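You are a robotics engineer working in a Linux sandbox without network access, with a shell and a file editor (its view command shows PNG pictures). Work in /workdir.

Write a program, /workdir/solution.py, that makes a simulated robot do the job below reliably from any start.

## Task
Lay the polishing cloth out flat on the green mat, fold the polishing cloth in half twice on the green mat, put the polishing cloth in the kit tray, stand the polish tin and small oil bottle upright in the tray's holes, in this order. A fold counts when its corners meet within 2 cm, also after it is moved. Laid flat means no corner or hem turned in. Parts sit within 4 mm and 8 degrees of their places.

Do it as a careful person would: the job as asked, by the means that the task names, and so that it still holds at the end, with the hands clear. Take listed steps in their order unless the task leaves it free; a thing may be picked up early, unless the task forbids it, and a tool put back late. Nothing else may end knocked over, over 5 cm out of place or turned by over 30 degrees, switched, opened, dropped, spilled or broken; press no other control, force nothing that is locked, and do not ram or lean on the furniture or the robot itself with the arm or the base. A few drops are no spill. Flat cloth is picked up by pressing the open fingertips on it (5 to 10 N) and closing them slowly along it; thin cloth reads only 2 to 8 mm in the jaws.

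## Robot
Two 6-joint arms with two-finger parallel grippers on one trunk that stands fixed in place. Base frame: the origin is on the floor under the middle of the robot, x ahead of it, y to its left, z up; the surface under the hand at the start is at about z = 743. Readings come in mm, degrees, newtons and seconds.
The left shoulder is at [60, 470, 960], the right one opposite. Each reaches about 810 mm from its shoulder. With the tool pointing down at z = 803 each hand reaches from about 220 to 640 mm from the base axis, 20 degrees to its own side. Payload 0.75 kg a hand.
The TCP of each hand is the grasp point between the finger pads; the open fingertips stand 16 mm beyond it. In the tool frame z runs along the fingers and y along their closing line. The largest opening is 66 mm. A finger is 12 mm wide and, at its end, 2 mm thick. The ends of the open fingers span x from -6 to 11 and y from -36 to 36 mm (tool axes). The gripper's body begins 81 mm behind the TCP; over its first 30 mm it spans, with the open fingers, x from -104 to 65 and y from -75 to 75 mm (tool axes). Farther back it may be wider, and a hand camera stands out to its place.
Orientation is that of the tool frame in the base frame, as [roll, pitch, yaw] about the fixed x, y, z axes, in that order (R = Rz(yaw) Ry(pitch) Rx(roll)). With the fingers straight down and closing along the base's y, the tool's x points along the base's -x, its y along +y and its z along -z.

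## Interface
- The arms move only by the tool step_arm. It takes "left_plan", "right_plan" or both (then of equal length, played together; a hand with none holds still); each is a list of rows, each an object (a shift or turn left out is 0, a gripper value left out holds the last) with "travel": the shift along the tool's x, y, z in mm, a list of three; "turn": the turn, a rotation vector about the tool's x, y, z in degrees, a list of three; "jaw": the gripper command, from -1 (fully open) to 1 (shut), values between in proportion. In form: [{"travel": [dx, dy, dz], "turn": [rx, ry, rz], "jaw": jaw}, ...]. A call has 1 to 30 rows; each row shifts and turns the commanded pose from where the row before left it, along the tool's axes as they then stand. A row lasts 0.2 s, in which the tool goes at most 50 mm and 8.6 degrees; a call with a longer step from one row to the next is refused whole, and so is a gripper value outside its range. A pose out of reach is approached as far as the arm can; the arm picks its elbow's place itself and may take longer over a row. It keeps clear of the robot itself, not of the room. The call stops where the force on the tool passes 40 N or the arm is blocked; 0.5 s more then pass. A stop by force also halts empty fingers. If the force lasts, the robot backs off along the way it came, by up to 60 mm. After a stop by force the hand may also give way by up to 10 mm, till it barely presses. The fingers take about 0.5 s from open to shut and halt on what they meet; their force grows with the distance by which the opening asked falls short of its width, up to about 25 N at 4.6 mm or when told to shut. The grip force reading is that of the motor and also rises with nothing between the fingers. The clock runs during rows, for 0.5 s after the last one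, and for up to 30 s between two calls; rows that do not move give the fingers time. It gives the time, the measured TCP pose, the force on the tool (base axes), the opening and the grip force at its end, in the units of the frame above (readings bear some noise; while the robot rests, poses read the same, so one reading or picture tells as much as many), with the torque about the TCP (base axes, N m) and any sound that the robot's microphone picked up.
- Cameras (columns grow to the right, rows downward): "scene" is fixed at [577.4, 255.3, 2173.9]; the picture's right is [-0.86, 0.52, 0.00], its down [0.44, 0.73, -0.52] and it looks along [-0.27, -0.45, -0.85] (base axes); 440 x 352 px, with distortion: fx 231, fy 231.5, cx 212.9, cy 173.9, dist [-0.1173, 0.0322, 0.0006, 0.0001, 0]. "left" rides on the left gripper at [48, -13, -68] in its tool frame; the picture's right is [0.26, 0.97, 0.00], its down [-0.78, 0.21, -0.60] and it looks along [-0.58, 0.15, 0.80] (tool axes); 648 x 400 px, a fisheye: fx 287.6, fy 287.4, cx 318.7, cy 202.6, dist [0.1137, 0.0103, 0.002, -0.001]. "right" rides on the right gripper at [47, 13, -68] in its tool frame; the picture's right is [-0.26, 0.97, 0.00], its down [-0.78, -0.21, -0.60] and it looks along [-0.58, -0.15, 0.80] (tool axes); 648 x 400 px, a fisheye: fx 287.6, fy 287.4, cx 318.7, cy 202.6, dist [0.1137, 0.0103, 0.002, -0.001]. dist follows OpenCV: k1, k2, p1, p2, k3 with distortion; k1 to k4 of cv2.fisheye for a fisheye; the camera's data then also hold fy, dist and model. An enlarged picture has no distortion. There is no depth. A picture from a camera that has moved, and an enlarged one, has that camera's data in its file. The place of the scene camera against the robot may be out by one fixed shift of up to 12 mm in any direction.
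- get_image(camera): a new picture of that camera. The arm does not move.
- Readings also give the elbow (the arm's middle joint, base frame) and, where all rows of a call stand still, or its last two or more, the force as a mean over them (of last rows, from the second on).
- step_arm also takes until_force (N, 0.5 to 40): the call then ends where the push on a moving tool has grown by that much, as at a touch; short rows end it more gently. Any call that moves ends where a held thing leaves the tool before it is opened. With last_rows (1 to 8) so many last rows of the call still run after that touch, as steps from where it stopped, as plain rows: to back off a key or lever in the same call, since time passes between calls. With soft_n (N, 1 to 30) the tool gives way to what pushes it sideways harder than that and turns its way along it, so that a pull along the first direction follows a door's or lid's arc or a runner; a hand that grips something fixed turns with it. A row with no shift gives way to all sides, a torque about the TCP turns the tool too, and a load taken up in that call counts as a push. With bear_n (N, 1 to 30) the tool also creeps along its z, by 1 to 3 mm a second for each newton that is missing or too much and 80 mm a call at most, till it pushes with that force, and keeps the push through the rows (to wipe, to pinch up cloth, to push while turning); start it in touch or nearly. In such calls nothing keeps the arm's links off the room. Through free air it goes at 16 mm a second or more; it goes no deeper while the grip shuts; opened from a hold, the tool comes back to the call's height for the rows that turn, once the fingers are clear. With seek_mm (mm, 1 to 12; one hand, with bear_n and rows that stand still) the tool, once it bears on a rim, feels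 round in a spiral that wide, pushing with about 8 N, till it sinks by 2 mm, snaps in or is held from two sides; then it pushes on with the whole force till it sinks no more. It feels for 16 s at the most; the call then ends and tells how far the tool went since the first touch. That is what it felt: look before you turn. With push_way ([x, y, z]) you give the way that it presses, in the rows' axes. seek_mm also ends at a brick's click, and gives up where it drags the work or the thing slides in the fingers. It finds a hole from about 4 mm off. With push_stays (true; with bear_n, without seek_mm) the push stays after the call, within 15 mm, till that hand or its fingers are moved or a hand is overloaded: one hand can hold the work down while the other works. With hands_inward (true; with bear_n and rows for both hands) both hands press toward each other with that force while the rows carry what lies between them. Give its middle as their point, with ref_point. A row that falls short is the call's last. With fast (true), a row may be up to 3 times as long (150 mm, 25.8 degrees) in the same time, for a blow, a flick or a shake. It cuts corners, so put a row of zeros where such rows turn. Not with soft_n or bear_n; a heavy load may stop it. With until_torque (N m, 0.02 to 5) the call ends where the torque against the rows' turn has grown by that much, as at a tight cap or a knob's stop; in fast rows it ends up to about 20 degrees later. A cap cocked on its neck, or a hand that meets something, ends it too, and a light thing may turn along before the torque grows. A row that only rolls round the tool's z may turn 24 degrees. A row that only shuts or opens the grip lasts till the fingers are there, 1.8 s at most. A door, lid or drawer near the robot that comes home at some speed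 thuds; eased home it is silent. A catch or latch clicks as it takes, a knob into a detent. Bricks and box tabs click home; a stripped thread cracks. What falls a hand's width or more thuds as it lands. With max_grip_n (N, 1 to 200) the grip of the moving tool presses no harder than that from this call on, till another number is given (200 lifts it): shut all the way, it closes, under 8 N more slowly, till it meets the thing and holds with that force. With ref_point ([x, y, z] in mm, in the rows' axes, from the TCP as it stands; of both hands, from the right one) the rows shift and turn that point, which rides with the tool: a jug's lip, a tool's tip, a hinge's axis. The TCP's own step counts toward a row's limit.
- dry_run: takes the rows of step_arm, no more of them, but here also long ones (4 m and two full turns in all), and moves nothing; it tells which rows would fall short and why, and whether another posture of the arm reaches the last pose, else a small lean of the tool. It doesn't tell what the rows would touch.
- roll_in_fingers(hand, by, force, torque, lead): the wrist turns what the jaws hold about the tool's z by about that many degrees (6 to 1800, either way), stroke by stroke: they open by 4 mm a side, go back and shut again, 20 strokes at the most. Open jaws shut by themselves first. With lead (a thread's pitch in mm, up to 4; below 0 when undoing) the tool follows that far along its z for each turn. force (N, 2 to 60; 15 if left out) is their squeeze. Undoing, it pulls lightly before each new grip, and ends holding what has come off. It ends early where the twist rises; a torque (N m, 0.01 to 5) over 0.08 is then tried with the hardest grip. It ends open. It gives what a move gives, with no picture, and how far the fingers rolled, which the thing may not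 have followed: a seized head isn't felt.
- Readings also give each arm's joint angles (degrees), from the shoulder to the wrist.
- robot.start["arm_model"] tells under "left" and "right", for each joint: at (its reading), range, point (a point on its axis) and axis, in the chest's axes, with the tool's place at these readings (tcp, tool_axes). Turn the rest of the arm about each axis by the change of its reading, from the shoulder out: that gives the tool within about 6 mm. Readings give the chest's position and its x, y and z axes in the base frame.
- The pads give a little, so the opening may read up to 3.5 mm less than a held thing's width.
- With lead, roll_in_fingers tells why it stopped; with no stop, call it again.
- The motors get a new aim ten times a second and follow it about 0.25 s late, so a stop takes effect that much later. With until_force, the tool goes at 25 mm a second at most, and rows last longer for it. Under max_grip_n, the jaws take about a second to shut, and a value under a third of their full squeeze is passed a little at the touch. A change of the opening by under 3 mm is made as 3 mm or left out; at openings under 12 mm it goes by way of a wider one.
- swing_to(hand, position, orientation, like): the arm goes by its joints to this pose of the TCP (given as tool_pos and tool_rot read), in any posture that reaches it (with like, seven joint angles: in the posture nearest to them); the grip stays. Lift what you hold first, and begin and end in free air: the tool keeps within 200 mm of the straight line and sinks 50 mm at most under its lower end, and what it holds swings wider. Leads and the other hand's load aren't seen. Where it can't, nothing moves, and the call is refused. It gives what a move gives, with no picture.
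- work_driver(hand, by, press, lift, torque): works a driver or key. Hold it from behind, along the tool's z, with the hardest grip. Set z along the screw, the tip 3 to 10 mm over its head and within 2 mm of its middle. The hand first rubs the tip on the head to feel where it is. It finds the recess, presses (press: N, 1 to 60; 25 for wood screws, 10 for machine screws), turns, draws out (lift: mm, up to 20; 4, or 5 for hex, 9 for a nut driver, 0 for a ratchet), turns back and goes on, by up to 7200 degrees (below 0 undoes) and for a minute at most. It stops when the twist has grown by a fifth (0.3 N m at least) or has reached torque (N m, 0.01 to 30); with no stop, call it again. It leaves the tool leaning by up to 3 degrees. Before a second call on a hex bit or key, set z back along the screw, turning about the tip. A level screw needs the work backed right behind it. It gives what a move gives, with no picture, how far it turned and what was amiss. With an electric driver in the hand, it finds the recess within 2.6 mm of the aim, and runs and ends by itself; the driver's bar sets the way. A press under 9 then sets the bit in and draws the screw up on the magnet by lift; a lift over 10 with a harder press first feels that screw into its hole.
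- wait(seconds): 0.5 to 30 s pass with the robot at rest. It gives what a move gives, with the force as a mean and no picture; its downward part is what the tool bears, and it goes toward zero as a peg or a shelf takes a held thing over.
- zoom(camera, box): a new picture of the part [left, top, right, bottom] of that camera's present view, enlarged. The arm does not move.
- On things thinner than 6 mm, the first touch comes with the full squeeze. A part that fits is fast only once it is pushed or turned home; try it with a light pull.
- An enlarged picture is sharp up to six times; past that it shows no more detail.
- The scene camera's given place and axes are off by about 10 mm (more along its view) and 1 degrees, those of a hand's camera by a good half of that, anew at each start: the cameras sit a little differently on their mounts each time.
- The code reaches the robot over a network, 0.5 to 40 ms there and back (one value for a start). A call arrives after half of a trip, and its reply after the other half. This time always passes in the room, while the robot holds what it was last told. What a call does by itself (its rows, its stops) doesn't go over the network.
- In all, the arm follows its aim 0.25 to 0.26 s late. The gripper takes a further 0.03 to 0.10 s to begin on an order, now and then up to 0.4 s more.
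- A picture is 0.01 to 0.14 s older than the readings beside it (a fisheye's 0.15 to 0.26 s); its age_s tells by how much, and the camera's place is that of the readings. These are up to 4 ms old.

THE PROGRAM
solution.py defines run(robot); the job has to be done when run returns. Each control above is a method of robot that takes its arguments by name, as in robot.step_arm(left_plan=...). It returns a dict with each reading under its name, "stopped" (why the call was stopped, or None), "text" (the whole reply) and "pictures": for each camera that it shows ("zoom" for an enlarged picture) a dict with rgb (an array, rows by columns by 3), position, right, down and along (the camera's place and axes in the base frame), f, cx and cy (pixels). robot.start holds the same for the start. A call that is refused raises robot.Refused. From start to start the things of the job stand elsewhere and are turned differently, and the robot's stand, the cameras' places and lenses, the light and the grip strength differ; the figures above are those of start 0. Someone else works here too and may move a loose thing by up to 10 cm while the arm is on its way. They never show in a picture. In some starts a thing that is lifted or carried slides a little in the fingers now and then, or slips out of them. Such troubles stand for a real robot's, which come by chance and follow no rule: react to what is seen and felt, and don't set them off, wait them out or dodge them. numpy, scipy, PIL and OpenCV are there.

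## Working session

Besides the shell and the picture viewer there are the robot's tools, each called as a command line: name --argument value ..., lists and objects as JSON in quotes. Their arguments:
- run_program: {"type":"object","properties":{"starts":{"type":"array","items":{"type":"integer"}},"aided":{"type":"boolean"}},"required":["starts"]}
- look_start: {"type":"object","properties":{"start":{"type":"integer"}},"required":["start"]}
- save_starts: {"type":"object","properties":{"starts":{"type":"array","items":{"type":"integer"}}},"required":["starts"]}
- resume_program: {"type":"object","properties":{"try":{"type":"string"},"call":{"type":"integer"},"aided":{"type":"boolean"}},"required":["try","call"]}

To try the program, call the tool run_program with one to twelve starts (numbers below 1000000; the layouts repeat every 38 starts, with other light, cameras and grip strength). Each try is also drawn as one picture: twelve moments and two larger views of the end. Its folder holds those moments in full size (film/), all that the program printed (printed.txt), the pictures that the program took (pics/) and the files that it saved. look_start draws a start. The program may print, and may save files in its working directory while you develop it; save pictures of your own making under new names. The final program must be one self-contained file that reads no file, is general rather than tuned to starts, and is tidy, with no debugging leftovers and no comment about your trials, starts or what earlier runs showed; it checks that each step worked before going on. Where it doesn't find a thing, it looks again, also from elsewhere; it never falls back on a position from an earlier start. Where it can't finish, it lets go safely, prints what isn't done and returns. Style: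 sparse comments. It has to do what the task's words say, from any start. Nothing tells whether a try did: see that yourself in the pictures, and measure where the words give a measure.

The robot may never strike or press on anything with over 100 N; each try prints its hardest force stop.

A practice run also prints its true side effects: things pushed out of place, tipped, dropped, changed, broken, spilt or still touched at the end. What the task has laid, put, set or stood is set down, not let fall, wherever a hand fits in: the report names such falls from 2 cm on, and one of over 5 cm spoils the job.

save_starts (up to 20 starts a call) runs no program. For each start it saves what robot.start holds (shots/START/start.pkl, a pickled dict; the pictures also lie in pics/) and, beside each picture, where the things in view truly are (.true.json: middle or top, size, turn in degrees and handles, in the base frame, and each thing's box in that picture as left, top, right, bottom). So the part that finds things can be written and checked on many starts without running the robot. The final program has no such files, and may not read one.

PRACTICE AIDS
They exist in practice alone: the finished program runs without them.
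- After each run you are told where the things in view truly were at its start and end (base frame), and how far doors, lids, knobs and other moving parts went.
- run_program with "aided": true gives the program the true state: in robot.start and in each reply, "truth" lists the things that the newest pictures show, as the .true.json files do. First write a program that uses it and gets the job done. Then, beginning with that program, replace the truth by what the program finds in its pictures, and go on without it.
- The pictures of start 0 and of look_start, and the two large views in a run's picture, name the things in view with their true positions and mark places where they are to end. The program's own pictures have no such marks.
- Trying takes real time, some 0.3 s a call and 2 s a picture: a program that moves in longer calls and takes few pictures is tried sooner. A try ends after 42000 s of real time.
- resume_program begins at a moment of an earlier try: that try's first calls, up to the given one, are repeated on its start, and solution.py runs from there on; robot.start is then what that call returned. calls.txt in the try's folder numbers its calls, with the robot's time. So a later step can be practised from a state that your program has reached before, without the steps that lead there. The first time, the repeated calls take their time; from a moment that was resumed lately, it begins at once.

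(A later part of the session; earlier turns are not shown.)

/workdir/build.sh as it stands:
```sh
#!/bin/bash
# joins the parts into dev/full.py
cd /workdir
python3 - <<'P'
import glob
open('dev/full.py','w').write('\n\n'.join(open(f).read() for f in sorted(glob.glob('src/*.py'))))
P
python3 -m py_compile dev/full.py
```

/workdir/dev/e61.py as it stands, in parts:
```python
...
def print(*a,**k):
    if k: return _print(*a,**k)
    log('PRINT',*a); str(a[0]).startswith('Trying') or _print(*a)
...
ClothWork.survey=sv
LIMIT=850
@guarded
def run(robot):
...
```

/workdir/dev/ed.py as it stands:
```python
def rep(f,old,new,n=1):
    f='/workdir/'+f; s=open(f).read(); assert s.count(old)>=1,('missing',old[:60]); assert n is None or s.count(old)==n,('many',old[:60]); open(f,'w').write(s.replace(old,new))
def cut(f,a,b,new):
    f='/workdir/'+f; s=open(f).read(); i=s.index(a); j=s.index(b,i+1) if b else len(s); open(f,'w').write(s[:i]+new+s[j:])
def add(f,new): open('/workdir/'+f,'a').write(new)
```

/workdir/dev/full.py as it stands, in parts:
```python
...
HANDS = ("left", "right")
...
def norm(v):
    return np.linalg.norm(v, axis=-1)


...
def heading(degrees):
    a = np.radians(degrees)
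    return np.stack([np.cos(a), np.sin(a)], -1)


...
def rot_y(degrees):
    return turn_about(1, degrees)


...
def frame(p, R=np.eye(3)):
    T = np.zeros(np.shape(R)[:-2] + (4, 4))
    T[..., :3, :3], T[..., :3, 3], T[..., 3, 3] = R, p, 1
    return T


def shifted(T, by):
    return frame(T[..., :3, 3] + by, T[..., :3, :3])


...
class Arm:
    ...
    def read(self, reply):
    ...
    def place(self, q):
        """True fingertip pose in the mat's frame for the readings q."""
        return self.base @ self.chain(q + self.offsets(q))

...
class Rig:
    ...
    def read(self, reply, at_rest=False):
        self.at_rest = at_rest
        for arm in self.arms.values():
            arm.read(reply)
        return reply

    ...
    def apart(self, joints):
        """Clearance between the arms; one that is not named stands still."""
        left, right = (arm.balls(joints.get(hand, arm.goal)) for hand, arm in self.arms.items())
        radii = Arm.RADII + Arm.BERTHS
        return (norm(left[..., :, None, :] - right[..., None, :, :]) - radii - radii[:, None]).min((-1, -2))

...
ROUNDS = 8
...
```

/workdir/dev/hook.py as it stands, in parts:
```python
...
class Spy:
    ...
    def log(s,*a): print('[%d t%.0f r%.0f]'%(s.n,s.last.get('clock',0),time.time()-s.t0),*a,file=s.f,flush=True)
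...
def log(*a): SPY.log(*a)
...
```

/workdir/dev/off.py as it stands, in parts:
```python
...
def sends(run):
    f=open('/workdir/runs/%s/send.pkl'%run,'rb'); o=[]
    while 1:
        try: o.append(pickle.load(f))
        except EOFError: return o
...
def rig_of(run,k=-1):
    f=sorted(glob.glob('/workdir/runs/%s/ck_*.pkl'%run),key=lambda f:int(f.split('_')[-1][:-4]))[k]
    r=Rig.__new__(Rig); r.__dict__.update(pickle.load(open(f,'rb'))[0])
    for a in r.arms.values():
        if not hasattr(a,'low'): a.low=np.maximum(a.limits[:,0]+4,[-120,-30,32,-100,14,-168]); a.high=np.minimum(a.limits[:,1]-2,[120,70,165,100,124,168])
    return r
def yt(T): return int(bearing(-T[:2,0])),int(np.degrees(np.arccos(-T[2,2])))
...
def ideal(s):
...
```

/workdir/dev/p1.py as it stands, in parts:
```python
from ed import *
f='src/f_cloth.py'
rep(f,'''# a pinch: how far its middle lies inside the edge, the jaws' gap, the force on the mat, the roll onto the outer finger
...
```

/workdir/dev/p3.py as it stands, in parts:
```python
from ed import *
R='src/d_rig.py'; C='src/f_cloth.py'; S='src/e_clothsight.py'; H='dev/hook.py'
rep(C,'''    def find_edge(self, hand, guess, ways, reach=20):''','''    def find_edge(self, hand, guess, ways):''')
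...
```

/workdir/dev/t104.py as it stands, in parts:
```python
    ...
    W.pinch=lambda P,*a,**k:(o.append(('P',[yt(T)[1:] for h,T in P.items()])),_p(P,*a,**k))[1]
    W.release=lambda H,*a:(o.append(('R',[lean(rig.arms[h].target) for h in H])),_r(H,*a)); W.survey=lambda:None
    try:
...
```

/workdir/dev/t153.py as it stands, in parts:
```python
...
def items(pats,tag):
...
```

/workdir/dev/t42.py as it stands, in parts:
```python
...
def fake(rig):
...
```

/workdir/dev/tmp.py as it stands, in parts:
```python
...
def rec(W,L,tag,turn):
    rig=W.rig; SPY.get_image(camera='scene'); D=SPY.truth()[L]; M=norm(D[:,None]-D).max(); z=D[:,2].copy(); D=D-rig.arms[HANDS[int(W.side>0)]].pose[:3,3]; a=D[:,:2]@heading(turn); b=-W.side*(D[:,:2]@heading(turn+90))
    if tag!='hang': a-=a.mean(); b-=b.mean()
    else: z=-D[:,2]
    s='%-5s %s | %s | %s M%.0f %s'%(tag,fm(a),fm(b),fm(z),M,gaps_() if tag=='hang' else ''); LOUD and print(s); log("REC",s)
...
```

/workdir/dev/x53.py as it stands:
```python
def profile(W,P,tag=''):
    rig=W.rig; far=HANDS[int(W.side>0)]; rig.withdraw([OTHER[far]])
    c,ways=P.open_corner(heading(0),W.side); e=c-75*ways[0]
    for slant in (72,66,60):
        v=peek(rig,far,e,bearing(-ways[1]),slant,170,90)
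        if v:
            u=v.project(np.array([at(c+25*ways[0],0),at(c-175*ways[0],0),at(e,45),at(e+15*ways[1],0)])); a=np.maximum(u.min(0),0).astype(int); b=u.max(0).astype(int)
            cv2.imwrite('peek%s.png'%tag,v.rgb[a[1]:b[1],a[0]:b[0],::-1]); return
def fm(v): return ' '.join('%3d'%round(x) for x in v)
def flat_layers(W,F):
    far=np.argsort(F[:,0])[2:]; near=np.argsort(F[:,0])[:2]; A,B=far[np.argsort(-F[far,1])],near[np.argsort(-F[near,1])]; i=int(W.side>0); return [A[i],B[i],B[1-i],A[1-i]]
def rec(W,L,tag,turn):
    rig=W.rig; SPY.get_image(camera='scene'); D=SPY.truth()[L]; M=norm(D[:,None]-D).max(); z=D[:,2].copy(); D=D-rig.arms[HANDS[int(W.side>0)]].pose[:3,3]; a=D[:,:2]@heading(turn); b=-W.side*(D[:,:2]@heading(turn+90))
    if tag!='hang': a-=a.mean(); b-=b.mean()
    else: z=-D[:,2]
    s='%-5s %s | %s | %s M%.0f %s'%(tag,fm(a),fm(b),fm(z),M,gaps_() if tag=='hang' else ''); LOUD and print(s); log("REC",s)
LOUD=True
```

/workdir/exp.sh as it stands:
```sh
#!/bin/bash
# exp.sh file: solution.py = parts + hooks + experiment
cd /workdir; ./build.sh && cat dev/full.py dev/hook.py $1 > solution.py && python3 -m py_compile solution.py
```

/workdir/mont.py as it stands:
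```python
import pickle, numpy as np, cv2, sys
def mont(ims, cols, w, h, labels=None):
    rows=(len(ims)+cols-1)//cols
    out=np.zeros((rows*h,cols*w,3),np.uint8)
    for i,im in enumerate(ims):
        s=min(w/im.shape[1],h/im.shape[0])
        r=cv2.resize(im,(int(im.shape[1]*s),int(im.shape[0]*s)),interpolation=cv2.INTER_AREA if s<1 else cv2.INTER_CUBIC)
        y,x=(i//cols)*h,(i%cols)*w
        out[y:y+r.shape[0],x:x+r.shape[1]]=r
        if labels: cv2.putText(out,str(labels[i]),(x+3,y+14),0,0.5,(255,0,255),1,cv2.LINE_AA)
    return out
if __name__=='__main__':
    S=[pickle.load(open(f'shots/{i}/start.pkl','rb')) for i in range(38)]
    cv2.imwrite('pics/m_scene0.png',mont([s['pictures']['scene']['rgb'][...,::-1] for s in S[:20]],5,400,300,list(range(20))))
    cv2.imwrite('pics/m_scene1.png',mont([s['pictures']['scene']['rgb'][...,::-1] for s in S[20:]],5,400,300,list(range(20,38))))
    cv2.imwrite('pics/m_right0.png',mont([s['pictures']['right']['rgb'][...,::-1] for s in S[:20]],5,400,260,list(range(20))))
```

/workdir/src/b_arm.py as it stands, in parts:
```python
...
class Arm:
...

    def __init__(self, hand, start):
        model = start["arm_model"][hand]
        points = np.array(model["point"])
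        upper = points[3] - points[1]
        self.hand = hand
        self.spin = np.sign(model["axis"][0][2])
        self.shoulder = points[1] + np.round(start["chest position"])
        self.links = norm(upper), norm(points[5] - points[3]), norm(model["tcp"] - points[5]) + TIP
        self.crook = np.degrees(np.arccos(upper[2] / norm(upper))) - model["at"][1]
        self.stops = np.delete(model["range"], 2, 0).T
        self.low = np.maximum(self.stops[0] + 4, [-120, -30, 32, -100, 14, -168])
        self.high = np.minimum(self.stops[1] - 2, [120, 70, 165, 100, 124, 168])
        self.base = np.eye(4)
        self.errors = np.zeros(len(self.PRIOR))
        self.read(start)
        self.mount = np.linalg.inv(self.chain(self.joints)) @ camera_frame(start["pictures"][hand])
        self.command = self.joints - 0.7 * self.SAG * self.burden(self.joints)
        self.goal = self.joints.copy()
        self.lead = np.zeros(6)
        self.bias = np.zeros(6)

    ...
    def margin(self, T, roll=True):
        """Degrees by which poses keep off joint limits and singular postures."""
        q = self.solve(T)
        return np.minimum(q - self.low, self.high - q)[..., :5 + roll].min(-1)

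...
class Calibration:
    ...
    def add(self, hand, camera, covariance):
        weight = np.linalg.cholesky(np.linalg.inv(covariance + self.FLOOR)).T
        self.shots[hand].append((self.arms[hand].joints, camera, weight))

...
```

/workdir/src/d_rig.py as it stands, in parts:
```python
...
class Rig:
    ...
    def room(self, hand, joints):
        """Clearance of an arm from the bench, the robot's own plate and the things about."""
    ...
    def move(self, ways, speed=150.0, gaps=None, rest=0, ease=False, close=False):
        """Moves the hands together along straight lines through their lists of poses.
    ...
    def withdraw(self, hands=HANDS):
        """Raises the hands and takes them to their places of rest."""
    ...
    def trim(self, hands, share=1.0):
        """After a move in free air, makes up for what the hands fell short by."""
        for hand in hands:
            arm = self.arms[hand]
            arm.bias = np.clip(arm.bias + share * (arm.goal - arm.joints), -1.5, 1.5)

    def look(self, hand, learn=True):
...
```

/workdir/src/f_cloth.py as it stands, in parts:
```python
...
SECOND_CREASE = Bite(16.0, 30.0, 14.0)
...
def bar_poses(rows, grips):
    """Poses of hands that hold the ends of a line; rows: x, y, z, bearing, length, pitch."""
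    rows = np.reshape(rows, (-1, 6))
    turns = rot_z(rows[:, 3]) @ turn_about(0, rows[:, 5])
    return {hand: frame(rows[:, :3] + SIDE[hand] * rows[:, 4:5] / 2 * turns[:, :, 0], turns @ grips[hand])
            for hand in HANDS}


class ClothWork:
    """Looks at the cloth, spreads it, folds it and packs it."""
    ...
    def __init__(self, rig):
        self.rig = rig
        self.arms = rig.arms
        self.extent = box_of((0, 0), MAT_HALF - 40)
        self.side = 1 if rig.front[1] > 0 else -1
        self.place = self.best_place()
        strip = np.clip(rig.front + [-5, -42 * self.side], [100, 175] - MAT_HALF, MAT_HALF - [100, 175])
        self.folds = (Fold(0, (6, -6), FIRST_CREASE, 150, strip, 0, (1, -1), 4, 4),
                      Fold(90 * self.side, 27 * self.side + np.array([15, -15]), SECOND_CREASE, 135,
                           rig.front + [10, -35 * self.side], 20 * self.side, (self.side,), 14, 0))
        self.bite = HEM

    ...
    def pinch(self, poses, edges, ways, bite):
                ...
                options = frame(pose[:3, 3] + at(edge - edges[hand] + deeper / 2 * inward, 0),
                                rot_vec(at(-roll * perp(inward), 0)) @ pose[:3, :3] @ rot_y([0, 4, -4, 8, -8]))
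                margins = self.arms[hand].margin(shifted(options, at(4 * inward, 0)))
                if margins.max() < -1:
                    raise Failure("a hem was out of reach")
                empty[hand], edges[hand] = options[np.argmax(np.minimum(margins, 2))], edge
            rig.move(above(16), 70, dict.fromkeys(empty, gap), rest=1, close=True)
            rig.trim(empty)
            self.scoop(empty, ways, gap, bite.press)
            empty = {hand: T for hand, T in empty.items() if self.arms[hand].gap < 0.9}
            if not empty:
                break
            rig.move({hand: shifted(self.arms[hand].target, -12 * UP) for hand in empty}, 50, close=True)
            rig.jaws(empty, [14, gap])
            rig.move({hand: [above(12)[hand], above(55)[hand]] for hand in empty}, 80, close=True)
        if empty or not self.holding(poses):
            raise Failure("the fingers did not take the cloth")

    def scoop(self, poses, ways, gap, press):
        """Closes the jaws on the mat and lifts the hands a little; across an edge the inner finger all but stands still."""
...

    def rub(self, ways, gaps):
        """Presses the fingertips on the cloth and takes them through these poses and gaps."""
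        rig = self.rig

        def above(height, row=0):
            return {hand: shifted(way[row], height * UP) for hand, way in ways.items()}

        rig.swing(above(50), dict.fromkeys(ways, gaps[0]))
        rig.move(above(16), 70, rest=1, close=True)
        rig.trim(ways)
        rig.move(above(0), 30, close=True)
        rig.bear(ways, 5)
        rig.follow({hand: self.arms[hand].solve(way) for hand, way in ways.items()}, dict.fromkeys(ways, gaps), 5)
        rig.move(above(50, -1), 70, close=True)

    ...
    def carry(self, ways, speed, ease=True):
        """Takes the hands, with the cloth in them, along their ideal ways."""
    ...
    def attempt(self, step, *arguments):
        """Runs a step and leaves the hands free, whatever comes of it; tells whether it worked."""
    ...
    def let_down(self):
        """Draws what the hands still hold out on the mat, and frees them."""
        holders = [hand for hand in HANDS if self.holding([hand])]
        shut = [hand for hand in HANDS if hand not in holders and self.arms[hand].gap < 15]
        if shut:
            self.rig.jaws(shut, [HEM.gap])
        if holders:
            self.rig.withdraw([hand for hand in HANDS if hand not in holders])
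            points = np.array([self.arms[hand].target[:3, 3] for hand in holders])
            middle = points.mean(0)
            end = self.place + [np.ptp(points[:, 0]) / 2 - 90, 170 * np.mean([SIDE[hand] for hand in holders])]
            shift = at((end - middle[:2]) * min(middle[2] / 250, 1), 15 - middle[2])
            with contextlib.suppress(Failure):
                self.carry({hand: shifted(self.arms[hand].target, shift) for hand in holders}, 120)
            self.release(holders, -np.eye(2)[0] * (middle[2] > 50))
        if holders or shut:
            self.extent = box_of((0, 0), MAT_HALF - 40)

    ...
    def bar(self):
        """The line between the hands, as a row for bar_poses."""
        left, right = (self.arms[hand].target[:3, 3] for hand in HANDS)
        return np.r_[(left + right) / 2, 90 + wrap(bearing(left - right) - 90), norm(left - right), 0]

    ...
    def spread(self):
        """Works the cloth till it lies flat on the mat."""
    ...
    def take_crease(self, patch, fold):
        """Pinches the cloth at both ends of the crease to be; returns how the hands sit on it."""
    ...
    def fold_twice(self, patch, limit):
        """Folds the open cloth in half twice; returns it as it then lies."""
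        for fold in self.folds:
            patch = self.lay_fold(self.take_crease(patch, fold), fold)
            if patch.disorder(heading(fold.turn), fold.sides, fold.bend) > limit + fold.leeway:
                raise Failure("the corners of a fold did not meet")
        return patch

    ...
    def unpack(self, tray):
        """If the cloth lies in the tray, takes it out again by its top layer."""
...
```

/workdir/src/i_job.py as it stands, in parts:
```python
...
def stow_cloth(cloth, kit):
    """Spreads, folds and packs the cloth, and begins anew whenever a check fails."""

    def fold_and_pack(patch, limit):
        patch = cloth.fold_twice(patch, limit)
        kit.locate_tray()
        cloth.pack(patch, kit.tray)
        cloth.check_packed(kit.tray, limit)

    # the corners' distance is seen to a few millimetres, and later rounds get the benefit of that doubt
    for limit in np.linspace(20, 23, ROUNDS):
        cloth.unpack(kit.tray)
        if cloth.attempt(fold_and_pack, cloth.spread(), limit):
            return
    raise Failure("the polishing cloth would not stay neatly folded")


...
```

```bash
cd /workdir/dev && grep -h "STOP" ../runs/165_*/log.txt | grep -v "left the tool" | cut -c1-150 | head; cat > t176.py <<'E'
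from off import *
for run in sys.argv[1:]:
  for f in sorted(glob.glob('../runs/%s*/log.txt'%run)):
    name=f.split('/')[2]
    if not glob.glob(f[:-7]+'ck_*'): continue
    rig=rig_of(name,0); cmd={}; T={}; S=sends(name); o=[]
    for i,d in enumerate(S):
        cmd[d['h']]=d['cmd']; T[d['h']]=d
        if (i+1==len(S) or S[i+1]['n']!=d['n']) and 'bear' in d['by'] and 'take_crease' in d['by'] and norm((T['left']['T']-T['right']['T'])[:3,3])<200:
            o.append('%d ap %.0f/%.0f %s %s'%(d['n'],rig.apart(cmd),rig.apart({h:T[h]['goal'] for h in T}),[(*yt(T[h]['T']),int(T[h]['T'][0,3]),int(T[h]['T'][2,3]),int(rig.arms[h].place(cmd[h])[2,3])) for h in HANDS],d['stop'][:17]))
    print(name[-3:],*o[:3],sep='\n   ')
E
python3 t176.py 165
```

```text
[193 t312 r661] STOP short  can: row 1 (row 1: the arm would meet the other arm; short by 5.0 mm and 0.0 degrees)
[195 t314 r665] STOP short  can: row 1 (row 1: the arm would meet the other arm; short by 3.0 mm and 0.0 degrees)
[197 t316 r672] STOP short  can: row 1 (row 1: the arm would meet the other arm; short by 20.0 mm and 2.0 degrees)
[200 t318 r680] STOP short  can: row 2 (row 2: the arm would meet the other arm; short by 7.0 mm and 0.0 degrees)
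[207 t325 r705] STOP short  can: row 3 (row 3: the arm would meet the other arm; short by 5.0 mm and 0.0 degrees)
[209 t326 r711] STOP short  can: row 1 (row 1: the arm would meet the other arm; short by 10.0 mm and 1.0 degrees)
[211 t328 r721] STOP short  can: row 1 (row 1: the arm would meet the other arm; short by 27.0 mm and 3.0 degrees)
[214 t331 r731] STOP short  can: row 2 (row 2: the arm would meet the other arm; short by 4.0 mm and 0.0 degrees)
[221 t337 r755] STOP short  can: row 1 (row 1: the arm would meet the other arm; short by 5.0 mm and 1.0 degrees)
[223 t339 r760] STOP short  can: row 1 (row 1: the arm would meet the other arm; short by 9.0 mm and 1.0 degrees)
110
111
112
113
115
117
119
```

```bash
cd /workdir/dev && sed -i "s/and 'bear' in d\['by'\] and 'take_crease' in d\['by'\] and/and 'scoop' in d['by'] and min(rig.arms[h].place(cmd[h])[2,3] for h in cmd)<-8 and/; s/\*o\[:3\]/*o[:2]/" t176.py && python3 t176.py 165
```

```text
110
111
   153 ap 30/24 [(-179, 29, -69, 3, -17), (0, 17, 64, 18, 25)] 
   157 ap -17/16 [(-179, 29, -69, 23, 48), (0, 17, 64, 2, -21)] 
112
   59 ap 27/25 [(-52, 18, -92, 2, -8), (-2, 1, 47, 0, -6)] 
   215 ap 31/25 [(-1, 11, 62, 18, 37), (-1, 42, -70, 5, -12)] 
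113
   186 ap 20/23 [(0, 42, -67, 5, -12), (0, 11, 62, 18, 35)] 
   190 ap -27/-1 [(0, 42, -67, 25, 49), (0, 11, 62, 2, -11)] 
115
   197 ap 25/27 [(0, 11, 107, 18, 24), (0, 41, -25, 5, -16)] 
   201 ap -24/1 [(0, 11, 107, 2, -23), (0, 41, -25, 25, 45)] 
117
   190 ap 28/25 [(0, 11, 64, 18, 26), (0, 41, -67, 5, -17)] 
119
   216 ap 22/25 [(0, 42, -125, 5, -12), (0, 11, 6, 18, 24)] 
```

```bash
cd /workdir/dev && tail -32 ../runs/172_start125/log.txt | sed 's/array//g; s/ r[0-9]*\]/]/' | cut -c1-200
```

```text
[357 t556] find_edge ('left', ([ 4.2, -4. ]))
[361 t562] STOP step_arm stopped in row 10 (left hand): the held thing left the tool;
[363 t565] jaws [('l', ([ 0.3, -1.5,  2.7]), ([11., -5., -0.]), 0.3, 32.7)]
[366 t568] jaws [('l', ([0.1, 0.5, 1.5]), ([-4.,  2.,  2.]), 20.4, 0.1)]
[369 t570] find_edge ('left', ([1.6, 1.2]))
[374 t578] jaws [('l', ([-2.4, -0.3,  1.1]), ([12., -6., -3.]), 1.7, 33.6)]
[375 t579] pinch (None, [1.7, 1.4], [('l', [146, 142, 1], -82, 6), ('r', [158, -124, 2], 79, 17)], 'W22')
[381 t597] lay_out (None, 300, 258, [25.5, 26.2])
[391 t606] patch u2.01 [324. 331. 324. 319.] b [ 5.  3. 13.  4.] r25 s13 a0.98 k-4 [100.  83.  95. 100.] [[166, -194, 1], [-155, -167, 1], [-146, 135, 7], [121, 109, 7]] 0.96
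[394 t611] find_edge ('left', ([-1. ,  0.1]))
[395 t611] find_edge ('right', ([ 0.3, -0. ]))
[399 t618] STOP step_arm stopped in row 6 (right hand): the held thing left the tool;
[402 t620] jaws [('l', ([ 1. , -3. ,  1.1]), ([ 5., -2., -1.]), 1.7, 15.6), ('r', ([-3.2,  0.5,  5.1]), ([ 6.,  4., -4.]), 1.7, 32.9)]
[403 t621] pinch (None, [1.7, 1.7], [('l', [172, 44, 3], -82, 29), ('r', [164, -163, 2], 82, 12)], 'W12')
[409 t639] lay_out (None, 228, 210, [25.8, 25.8])
[419 t649] patch u3.31 [333. 301. 301. 333.] b [ 5.  5.  5. 13.] r25 s43 a0.93 k-15 [100.  72.  93.  81.] [[-138, -140, 6], [182, -120, 1], [166, 161, 5], [-86, 160, 2]] 0.91
[422 t657] find_edge ('left', ([ 2.5, -0.3]))
[423 t657] find_edge ('right', ([ 1. , -0.5]))
[428 t666] jaws [('l', ([-6.1,  4.2,  1.8]), ([  3., -13.,   3.]), 0.0, 25.7), ('r', ([3.9, 2.3, 1.9]), ([-5., -5.,  5.]), 2.0, 33.0)]
[431 t669] jaws [('l', ([ 2.5,  9.9, -6.2]), ([-1.,  2., 11.]), 19.4, 0.1)]
[434 t671] find_edge ('left', ([10.4, -1.1]))
[439 t680] jaws [('l', ([-3.8,  1.8,  2. ]), ([-1.,  2.,  5.]), 0.0, 25.9)]
[442 t683] jaws [('l', ([ 0.6,  6.1, -5.3]), ([-0.,  1., 10.]), 20.4, 0.1)]
[445 t685] find_edge ('left', ([  0.4, -14.2]))
[450 t693] jaws [('l', ([-5.7,  0.8,  2.8]), ([-1., -5.,  4.]), 0.0, 25.5)]
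[453 t696] jaws [('l', ([ 3.5,  7. , -5.3]), ([-2.,  6., 11.]), 23.5, 0.0)]
[456 t698] find_edge ('left', ([  2.6, -18. ]))
[461 t706] jaws [('l', ([-6.1,  1.7,  3.6]), ([-3.,  1.,  6.]), 0.0, 25.2)]
[464 t710] jaws [('l', ([ 2.2,  8.4, -3.7]), ([-3., 10., 12.]), 28.2, 0.1)]
[465 t711] PRINT Trying again: the fingers did not take the cloth
[466 t712] PRINT Stopped: no clear way for the arms. Not done: fold the polishing cloth and put it in the tray; stand the polish tin in its hole; stand the small oil bottle in its hole.
[468 t718] END
```

View /workdir/runs/172_start125/film.png

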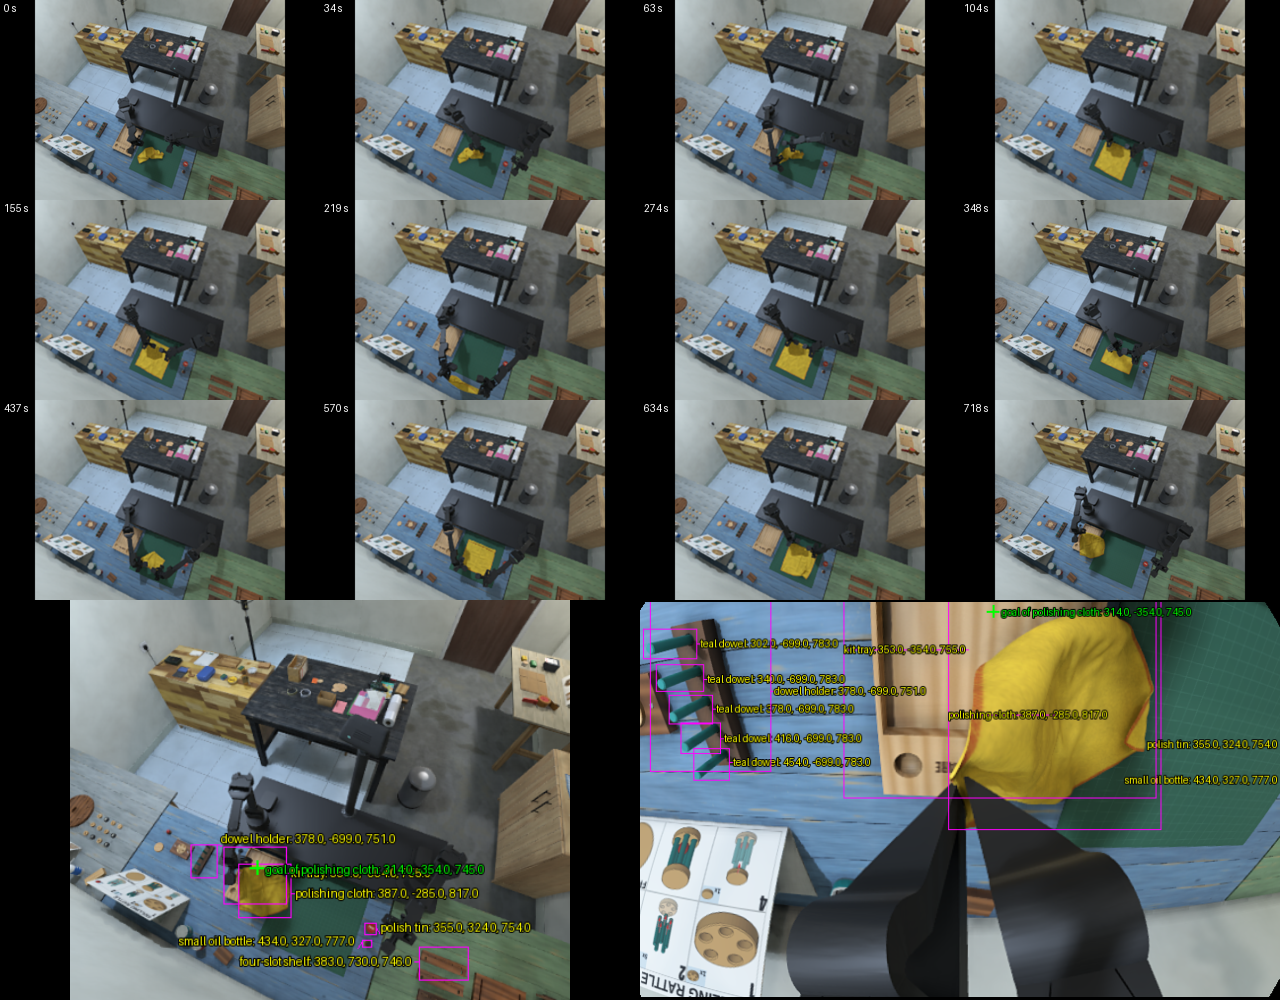

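```bash
cd /workdir/dev && python3 - <<'E'
from off import *
for d in sends('172_start125'):
    if d['h']=='left' and 392<=d['n']<=442: print(d['n'],'/'.join(d['by'][-4:-1])[-26:],(d['P']-d['T'])[:3,3].round(1),'z%d'%d['T'][2,3],(d['q']-d['goal']).round(1),(d['cmd']-d['goal']).round(1),d['stop'][:10])
E
```

```text
392 g/pinch/swing [0.6 0.9 0.7] z68 [ 0.  -0.2  0.  -0.5 -0.   0.3] [-0.1 -1.9 -0.2  0.2 -0.8  0.4] 
396 g/pinch/move [-3.3  2.5 -3.4] z19 [ 0.  -0.   0.5 -0.4  0.5  0.7] [-0.1 -1.8  0.8  0.5 -0.8  0.3] 
397 pinch/scoop/move [-0.4 -0.4  2. ] z3 [ 0.  -0.5  0.8  0.2 -0.5 -0.4] [-0.1 -1.7 -0.3  0.9 -1.2 -0.4] 
398 pinch/scoop/bear [ 0.8 -1.   1.3] z3 [-0.1 -0.4  0.8  0.8 -0.9 -1. ] [-0.1 -0.5  0.3  0.5 -1.2 -0.4] 
401 g/pinch/scoop [ 2.4 -0.8  0.8] z5 [-0.   0.  -0.   0.2 -0.6 -0.1] [ 0.2 -2.6 -0.2  0.8 -1.1 -0.1] stopped in
402 scoop/g/jaws [ 1.  -3.   1.1] z5 [ 0.2 -0.2  0.4  0.5 -1.1 -0.1] [ 0.2 -2.6 -0.2  0.8 -1.1 -0.1] 
403 pinch/scoop/move [ 1.6 -5.1  9. ] z24 [ 0.3 -0.9  0.3  0.6 -0.8  0.3] [ 0.4 -3.5  0.3  0.6 -1.   0.3] 
404 lay_out/carry/move [-1.  -4.8  3.2] z360 [ 0.2  0.7 -1.8  0.4  0.9 -0.4] [-0.1 -1.7 -0.7  0.6 -1.2 -0.4] 
405 lay_out/carry/move [ -5.4 -14.    3.8] z360 [ 1.   0.6 -1.4  1.1  0.3 -0.7] [ 0.4 -1.7 -0.7  0.6 -1.   0.3] 
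407 lay_out/carry/move [2.3 3.6 4.3] z10 [-0.3 -1.1  0.7 -1.  -0.4  0.2] [ 0.5 -1.5  0.5  0.9 -1.  -0.4] 
408 lay_out/rel_/release [2.3 6.9 1. ] z13 [-0.7 -0.7  1.  -0.3 -0.5 -0.1] [ 0.5 -2.5  0.5  0.9 -1.1  0.3] 
409 rel_/release/move [1.7 5.1 1.8] z73 [-0.5 -0.9  0.9 -0.3 -0.4 -0.2] [-0.1 -2.6 -0.4  0.6 -1.   0.3] 
410 sv/survey/swing [0.4 0.6 1.7] z276 [-0.4 -0.2  0.   0.7 -0.1 -1.1] [ 0.5 -2.4 -0.7  0.6 -1.   0.3] 
414 sv/survey/swing [ 0.3 -0.9  1.9] z374 [-0.2 -0.2 -0.   0.5 -0.4 -0.7] [ 0.7 -1.4 -0.7  0.5 -0.9  0.8] 
420 g/pinch/swing [-8.3  2.6 -0.7] z67 [ 0.4 -2.7  5.3  0.6 -2.9  0.5] [ 0.8 -1.5 -0.7  0.  -1.   1.1] 
424 g/pinch/move [-8.9  3.9 -5.1] z18 [ 0.5 -1.5  3.8  0.4 -1.7  0.1] [ 0.3 -0.2 -1.6 -0.3  0.4  0.9] 
425 pinch/scoop/move [-6.1  6.9  1.9] z2 [ 0.5 -2.2  4.  -0.4 -0.8  0.3] [-0.2  0.8 -1.6 -0.7  1.4  0.8] 
426 pinch/scoop/bear [-5.3  5.   1.8] z2 [ 0.5 -1.7  3.  -0.5 -0.5  0.4] [-0.2  2.  -1.  -0.6  1.4  0.8] 
427 g/pinch/scoop [-7.6  0.7  1.4] z2 [ 0.7 -1.1  1.9 -0.1 -0.6  0.3] [-0.4  0.2 -1.1 -0.6  1.4  0.6] 
428 scoop/g/jaws [-6.1  4.2  1.8] z2 [ 0.5 -1.6  2.9 -0.3 -0.7  0.3] [-0.4 -1.  -1.6 -0.7  1.4  0.6] 
429 pinch/scoop/move [ -1.7  15.2 -16.6] z22 [-0.2 -0.   3.1 -0.3 -0.2  0.2] [-0.4 -1.  -2.1 -0.6  1.6  0.3] 
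430 g/pinch/move [-0.3 11.2 -6.6] z10 [-0.3 -0.9  2.9 -0.2 -0.3 -0. ] [-0.4  0.8 -1.9 -0.6  1.4  0.5] 
431 pinch/g/jaws [ 2.5  9.9 -6.2] z10 [-0.4 -0.6  2.3 -0.3 -0.3 -0. ] [-0.4  0.8 -1.9 -0.6  1.4  0.5] 
432 g/pinch/move [ -0.    9.6 -15.2] z57 [-0.3  0.8  1.1 -0.1  0.5  0. ] [ 0.1 -1.  -2.6 -0.5  1.6  0.2] 
435 g/pinch/move [  0.4  10.7 -12.3] z18 [-0.2  0.   2.2 -0.5 -0.3  0. ] [ 0.1  0.8 -1.6 -0.7  1.4  0.8] 
436 pinch/scoop/move [1.6 6.7 3.6] z2 [-0.2 -1.6  2.5 -0.5 -0.3 -0.1] [ 0.3  0.8 -1.7 -0.2  1.4  0.8] 
437 pinch/scoop/bear [1.8 5.  3.7] z2 [-0.2 -1.5  2.4 -0.5 -0.6  0.4] [ 0.3  2.  -1.2 -0.   1.4  0.8] 
438 g/pinch/scoop [-3.8 -0.4  2.1] z2 [ 0.4 -0.7  1.1 -0.2 -0.5  0.4] [-0.2  0.2 -1.  -0.   1.4  0.8] 
439 scoop/g/jaws [-3.8  1.8  2. ] z2 [ 0.3 -0.8  1.2 -0.2 -0.   0.4] [-0.2 -1.  -1.6 -0.2  1.4  0.8] 
440 pinch/scoop/move [ -4.7   9.8 -16.2] z22 [ 0.   0.8  1.3  0.4  0.4 -0.2] [-0.2 -1.  -1.8 -0.   1.6  0.1] 
441 g/pinch/move [-3.3  6.8 -6. ] z10 [ 0.   0.1  0.7  0.3  0.9 -0.3] [-0.2  0.8 -1.7 -0.1  1.4  0.6] 
442 pinch/g/jaws [ 0.6  6.1 -5.3] z10 [-0.2  0.2  0.6 -0.   0.5  0.4] [-0.2  0.8 -1.7 -0.1  1.4  0.6] 
```

```bash
cd /workdir/dev && python3 - <<'E'
from ed import *
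rep('src/d_rig.py','''            arm.bias = np.clip(arm.bias + share * (arm.goal - arm.joints), -1.5, 1.5)
''','''            bias = arm.bias + share * (arm.goal - arm.joints)
            arm.bias = np.clip(bias - arm.STRETCH * (bias[2] - np.clip(bias[2], -1.2, 1.2)), -1.5, 1.5)
''')
rep('src/b_arm.py','''
    def __init__(self, hand, start):
        model =''','''    # the joint motion that hardly moves the hand when the arm is nearly straight
    STRETCH = np.array([0.0, -0.5, 1.0, 0.0, -0.5, 0.0])

    def __init__(self, hand, start):
        model =''')
f='src/f_cloth.py'
rep(f,'''            self.scoop(empty, ways, gap, bite.press)
''','''            (self.scoop_in_turn if bite is SECOND_CREASE else self.scoop)(empty, ways, gap, bite.press)
''')
rep(f,'''    def rub(self, ways, gaps):''','''    def scoop_in_turn(self, poses, *bite):
        """Scoops doubled cloth at its crease first, since the lower layer follows at the hems only once it is bent."""
        near, far = HANDS[::self.side]
        if near in poses:
            self.scoop({near: poses[near]}, *bite)
        if far in poses:
            held = self.arms[near].target
            self.rig.move({near: frame(held[:3, 3], rot_y(-8) @ held[:3, :3])}, close=True)
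            self.scoop({far: poses[far]}, *bite)
            self.rig.move({near: held}, close=True)

    def rub(self, ways, gaps):''')
cut(f,'''            self.rig.withdraw([hand for hand in HANDS if hand not in holders])
            points''','''            points = np.array([self.arms[hand].target''','')
rep(f,'''            with contextlib.suppress(Failure):
                self.carry({hand: shifted(self.arms[hand].target, shift)''','''            with contextlib.suppress(Failure):
                self.rig.withdraw([hand for hand in HANDS if hand not in holders and middle[2] > 50])
            with contextlib.suppress(Failure):
                self.carry({hand: shifted(self.arms[hand].target, shift)''')
f='src/i_job.py'
rep(f,'''    def fold_and_pack(patch, limit):
        patch = cloth.fold_twice(patch, limit)''','''    def one_round(limit):
        cloth.unpack(kit.tray)
        patch = cloth.fold_twice(cloth.spread(), limit)''')
rep(f,'''        cloth.unpack(kit.tray)
        if cloth.attempt(fold_and_pack, cloth.spread(), limit):''','''        if cloth.attempt(one_round, limit):''')
E
cd ..; ./build.sh; cd dev; cat > t177.py <<'E'
from t42 import *
seen=set()
for s in range(38):
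    rig=ideal(s)
    if not rig or tuple(rig.mat) in seen: continue
    seen.add(tuple(rig.mat)); W=ClothWork(fake(rig)); o=[]
    _b=rig.bear
    def b(h,p):
        _b(h,p); c={k:a.command for k,a in rig.arms.items()}; n=HANDS[::W.side][0]; a=rig.arms[n]
        o.append('%s ap%.0f tilt%d room%.0f m%.0f'%(list(h),rig.apart(c),yt(a.target)[1],rig.room(n,a.goal),a.margin(a.target)))
    rig.bear=b; W.find_edge=lambda h,g,w:g; rig.look=rig.pause=lambda *a,**k:None
    W.take_crease(patch(W.folds[0].centre,[81,163]),W.folds[1]); print(s,rig.mat[:2].astype(int),o, rig.arms[HANDS[::W.side][0]].goal.round())
E
python3 t177.py
```

```text
0 [493 -19] ["['left'] ap21 tilt42 room12 m11", "['right'] ap-2 tilt49 room-3 m12"] [ 73.  55.  66. -50.  56. 101.]
1 [393  81] ["['right'] ap21 tilt42 room12 m11", "['left'] ap-2 tilt49 room-3 m12"] [ 73.  55.  66. -50.  56. 101.]
2 [443  31] ["['right'] ap21 tilt42 room12 m11", "['left'] ap-2 tilt49 room-3 m12"] [ 73.  55.  66. -50.  56. 101.]
3 [443 131] ["['right'] ap22 tilt42 room8 m5", "['left'] ap0 tilt49 room-4 m6"] [ 73.  60.  55. -47.  61.  96.]
7 [393 -69] ["['left'] ap21 tilt42 room12 m11", "['right'] ap-2 tilt49 room-3 m12"] [ 73.  55.  66. -50.  56. 101.]
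10 [393 -19] ["['left'] ap21 tilt42 room12 m11", "['right'] ap-2 tilt49 room-3 m12"] [ 73.  55.  66. -50.  56. 101.]
11 [393  31] ["['right'] ap21 tilt42 room12 m11", "['left'] ap-2 tilt49 room-3 m12"] [ 73.  55.  66. -50.  56. 101.]
18 [543 -69] ["['left'] ap21 tilt42 room12 m11", "['right'] ap-2 tilt49 room-3 m12"] [ 73.  55.  66. -50.  56. 101.]
20 [443  81] ["['right'] ap21 tilt42 room12 m11", "['left'] ap-2 tilt49 room-3 m12"] [ 73.  55.  66. -50.  56. 101.]
21 [443 -69] ["['left'] ap21 tilt42 room12 m11", "['right'] ap-2 tilt49 room-3 m12"] [ 73.  55.  66. -50.  56. 101.]
25 [493  81] ["['right'] ap21 tilt42 room12 m11", "['left'] ap-2 tilt49 room-3 m12"] [ 73.  55.  66. -50.  56. 101.]
26 [393 131] ["['right'] ap22 tilt42 room8 m5", "['left'] ap0 tilt49 room-4 m6"] [ 73.  60.  55. -47.  61.  96.]
28 [443 -19] ["['left'] ap21 tilt42 room12 m11", "['right'] ap-2 tilt49 room-3 m12"] [ 73.  55.  66. -50.  56. 101.]
```

```bash
cd /workdir/dev && sed -i 's/27 \* self.side + np.array(\[15, -15\])/24 * self.side + np.array([18, -18])/; s/rot_y(-8) @ held/rot_y(-3) @ held/' ../src/f_cloth.py && ../build.sh && sed -i 's/rig.arms\[HANDS\[::W.side\]\[0\]\].goal.round())/(lambda a:(a.goal.round(),yt(a.target),a.high[1]))(rig.arms[HANDS[::W.side][1]]))/' t177.py && python3 t177.py | sed -n '1,4p;8p'; python3 t104.py | cut -c1-150
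```

```text
0 [493 -19] ["['left'] ap21 tilt42 room12 m11", "['right'] ap-12 tilt44 room5 m13"] (array([ 48.,  60.,  46., -10.,  66.,  51.]), (0, 11), np.float64(68.0))
1 [393  81] ["['right'] ap21 tilt42 room12 m11", "['left'] ap-12 tilt44 room5 m13"] (array([ 48.,  60.,  46., -10.,  66.,  51.]), (0, 11), np.float64(68.0))
2 [443  31] ["['right'] ap21 tilt42 room12 m11", "['left'] ap-12 tilt44 room5 m13"] (array([ 48.,  60.,  46., -10.,  66.,  51.]), (0, 12), np.float64(68.0))
3 [443 131] ["['right'] ap31 tilt42 room8 m5", "['left'] ap4 tilt44 room4 m7"] (array([44., 59., 48., -4., 69., 46.]), (0, 6), np.float64(68.0))
18 [543 -69] ["['left'] ap21 tilt42 room12 m11", "['right'] ap-12 tilt44 room5 m13"] (array([ 48.,  60.,  46., -10.,  66.,  51.]), (0, 11), np.float64(68.0))
0 [493 -19] [425 -42] [P [6 6] R [[-33 6] [-33 -6]] P [42 11] R [[-33 20] [-13 -15]]] ap-10 j2 -6.3
1 [393  81] [425  42] [P [6 6] R [[-33 6] [-33 -6]] P [11 42] R [[-13 15] [-33 -20]]] ap-10 j2 -6.3
2 [443  31] [425  42] [P [6 6] R [[-33 6] [-33 -6]] P [11 42] R [[-13 15] [-33 -20]]] ap-10 j2 -6.3
3 [443 131] [425  68] [P [6 6] R [[-33 1] [-33 -6]] P [6 42] R [[-13 15] [-33 -20]]] ap4 j2 -5.6
7 [393 -69] [425 -42] [P [6 6] R [[-33 6] [-33 -6]] P [42 11] R [[-33 20] [-13 -15]]] ap-10 j2 -6.2
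10 [393 -19] [425 -42] [P [6 6] R [[-33 6] [-33 -6]] P [42 11] R [[-33 20] [-13 -15]]] ap-10 j2 -6.3
11 [393  31] [425  42] [P [6 6] R [[-33 6] [-33 -6]] P [11 42] R [[-13 15] [-33 -20]]] ap-10 j2 -6.3
18 [543 -69] [425 -42] [P [6 6] R [[-33 6] [-33 -6]] P [42 11] R [[-33 20] [-13 -15]]] ap-10 j2 -6.3
20 [443  81] [425  42] [P [6 6] R [[-33 6] [-33 -6]] P [11 42] R [[-13 15] [-33 -20]]] ap-10 j2 -6.2
21 [443 -69] [425 -42] [P [6 6] R [[-33 6] [-33 -6]] P [42 11] R [[-33 20] [-13 -15]]] ap-10 j2 -6.2
25 [493  81] [425  42] [P [6 6] R [[-33 6] [-33 -6]] P [11 42] R [[-13 15] [-33 -20]]] ap-10 j2 -6.2
26 [393 131] [425  68] [P [6 6] R [[-33 1] [-33 -6]] P [6 42] R [[-13 15] [-33 -20]]] ap4 j2 -5.6
28 [443 -19] [425 -42] [P [6 6] R [[-33 6] [-33 -6]] P [42 11] R [[-33 20] [-13 -15]]] ap-10 j2 -6.2
```

```bash
cd /workdir/dev && sed -i 's/rot_y(-3) @ held/rot_y(-5) @ held/' ../src/f_cloth.py && python3 - <<'E'
s=open('e61.py').read()
s=s.replace('LIMIT=850\n','''LIMIT=330; ROUNDS=1
_rl=ClothWork.release; _tc=ClothWork.take_crease; _ci=ClothWork.__init__
def ci(s,rig): _ci(s,rig); s.folds=(s.folds[0],s.folds[1]._replace(leeway=5))
def tc(s,P,f): s.G=_tc(s,P,f); s.F=f; return s.G
def rl(s,hands,onward):
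    if traceback.extract_stack()[-2].name=='lay_fold' and s.F.turn:
        f=s.F; rec(s,s.L,'down',f.turn); b=s.bar
        s.carry(bar_poses([(*b[:2]-d*heading(f.turn),z,b[3],b[4],p) for d,z,p in((20,14,-10),(45,9,15))],s.G),60); rec(s,s.L,'xdrag',f.turn); onward=onward*.6
    _rl(s,hands,onward)
ClothWork.release,ClothWork.take_crease,ClothWork.__init__=rl,tc,ci
''')
open('e64.py','w').write(s)
s=open('t104.py').read()
s=s.replace("W.release=lambda H,*a:(","W.release=lambda H,*a:(len(o)>2 and W.carry(bar_poses([(*W.bar[:2]-d*heading(W.folds[1].turn),z,W.bar[3],W.bar[4],p) for d,z,p in((20,14,-10),(45,9,15))],g),60),")
open('t178.py','w').write(s)
E
cd ..; cat dev/x53.py dev/e64.py > dev/tmp.py && ./exp.sh dev/tmp.py; cd dev; python3 t178.py | cut -c1-150 | sed -n '1,4p;8p'
```

```text
0 [493 -19] [425 -42] [P [6 6] R [[-33 6] [-33 -6]] P [42 11] R [[7 38] [15 0]]] ap-10 j2 -6.3
1 [393  81] [425  42] [P [6 6] R [[-33 6] [-33 -6]] P [11 42] R [[15 0] [7 -38]]] ap-10 j2 -6.3
2 [443  31] [425  42] [P [6 6] R [[-33 6] [-33 -6]] P [11 42] R [[15 0] [7 -38]]] ap-10 j2 -6.3
3 [443 131] [425  68] [P [6 6] R [[-33 1] [-33 -6]] P [6 42] R [[16 0] [7 -38]]] ap3 j2 -5.6
18 [543 -69] [425 -42] [P [6 6] R [[-33 6] [-33 -6]] P [42 11] R [[7 38] [15 0]]] ap-10 j2 -6.3
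```

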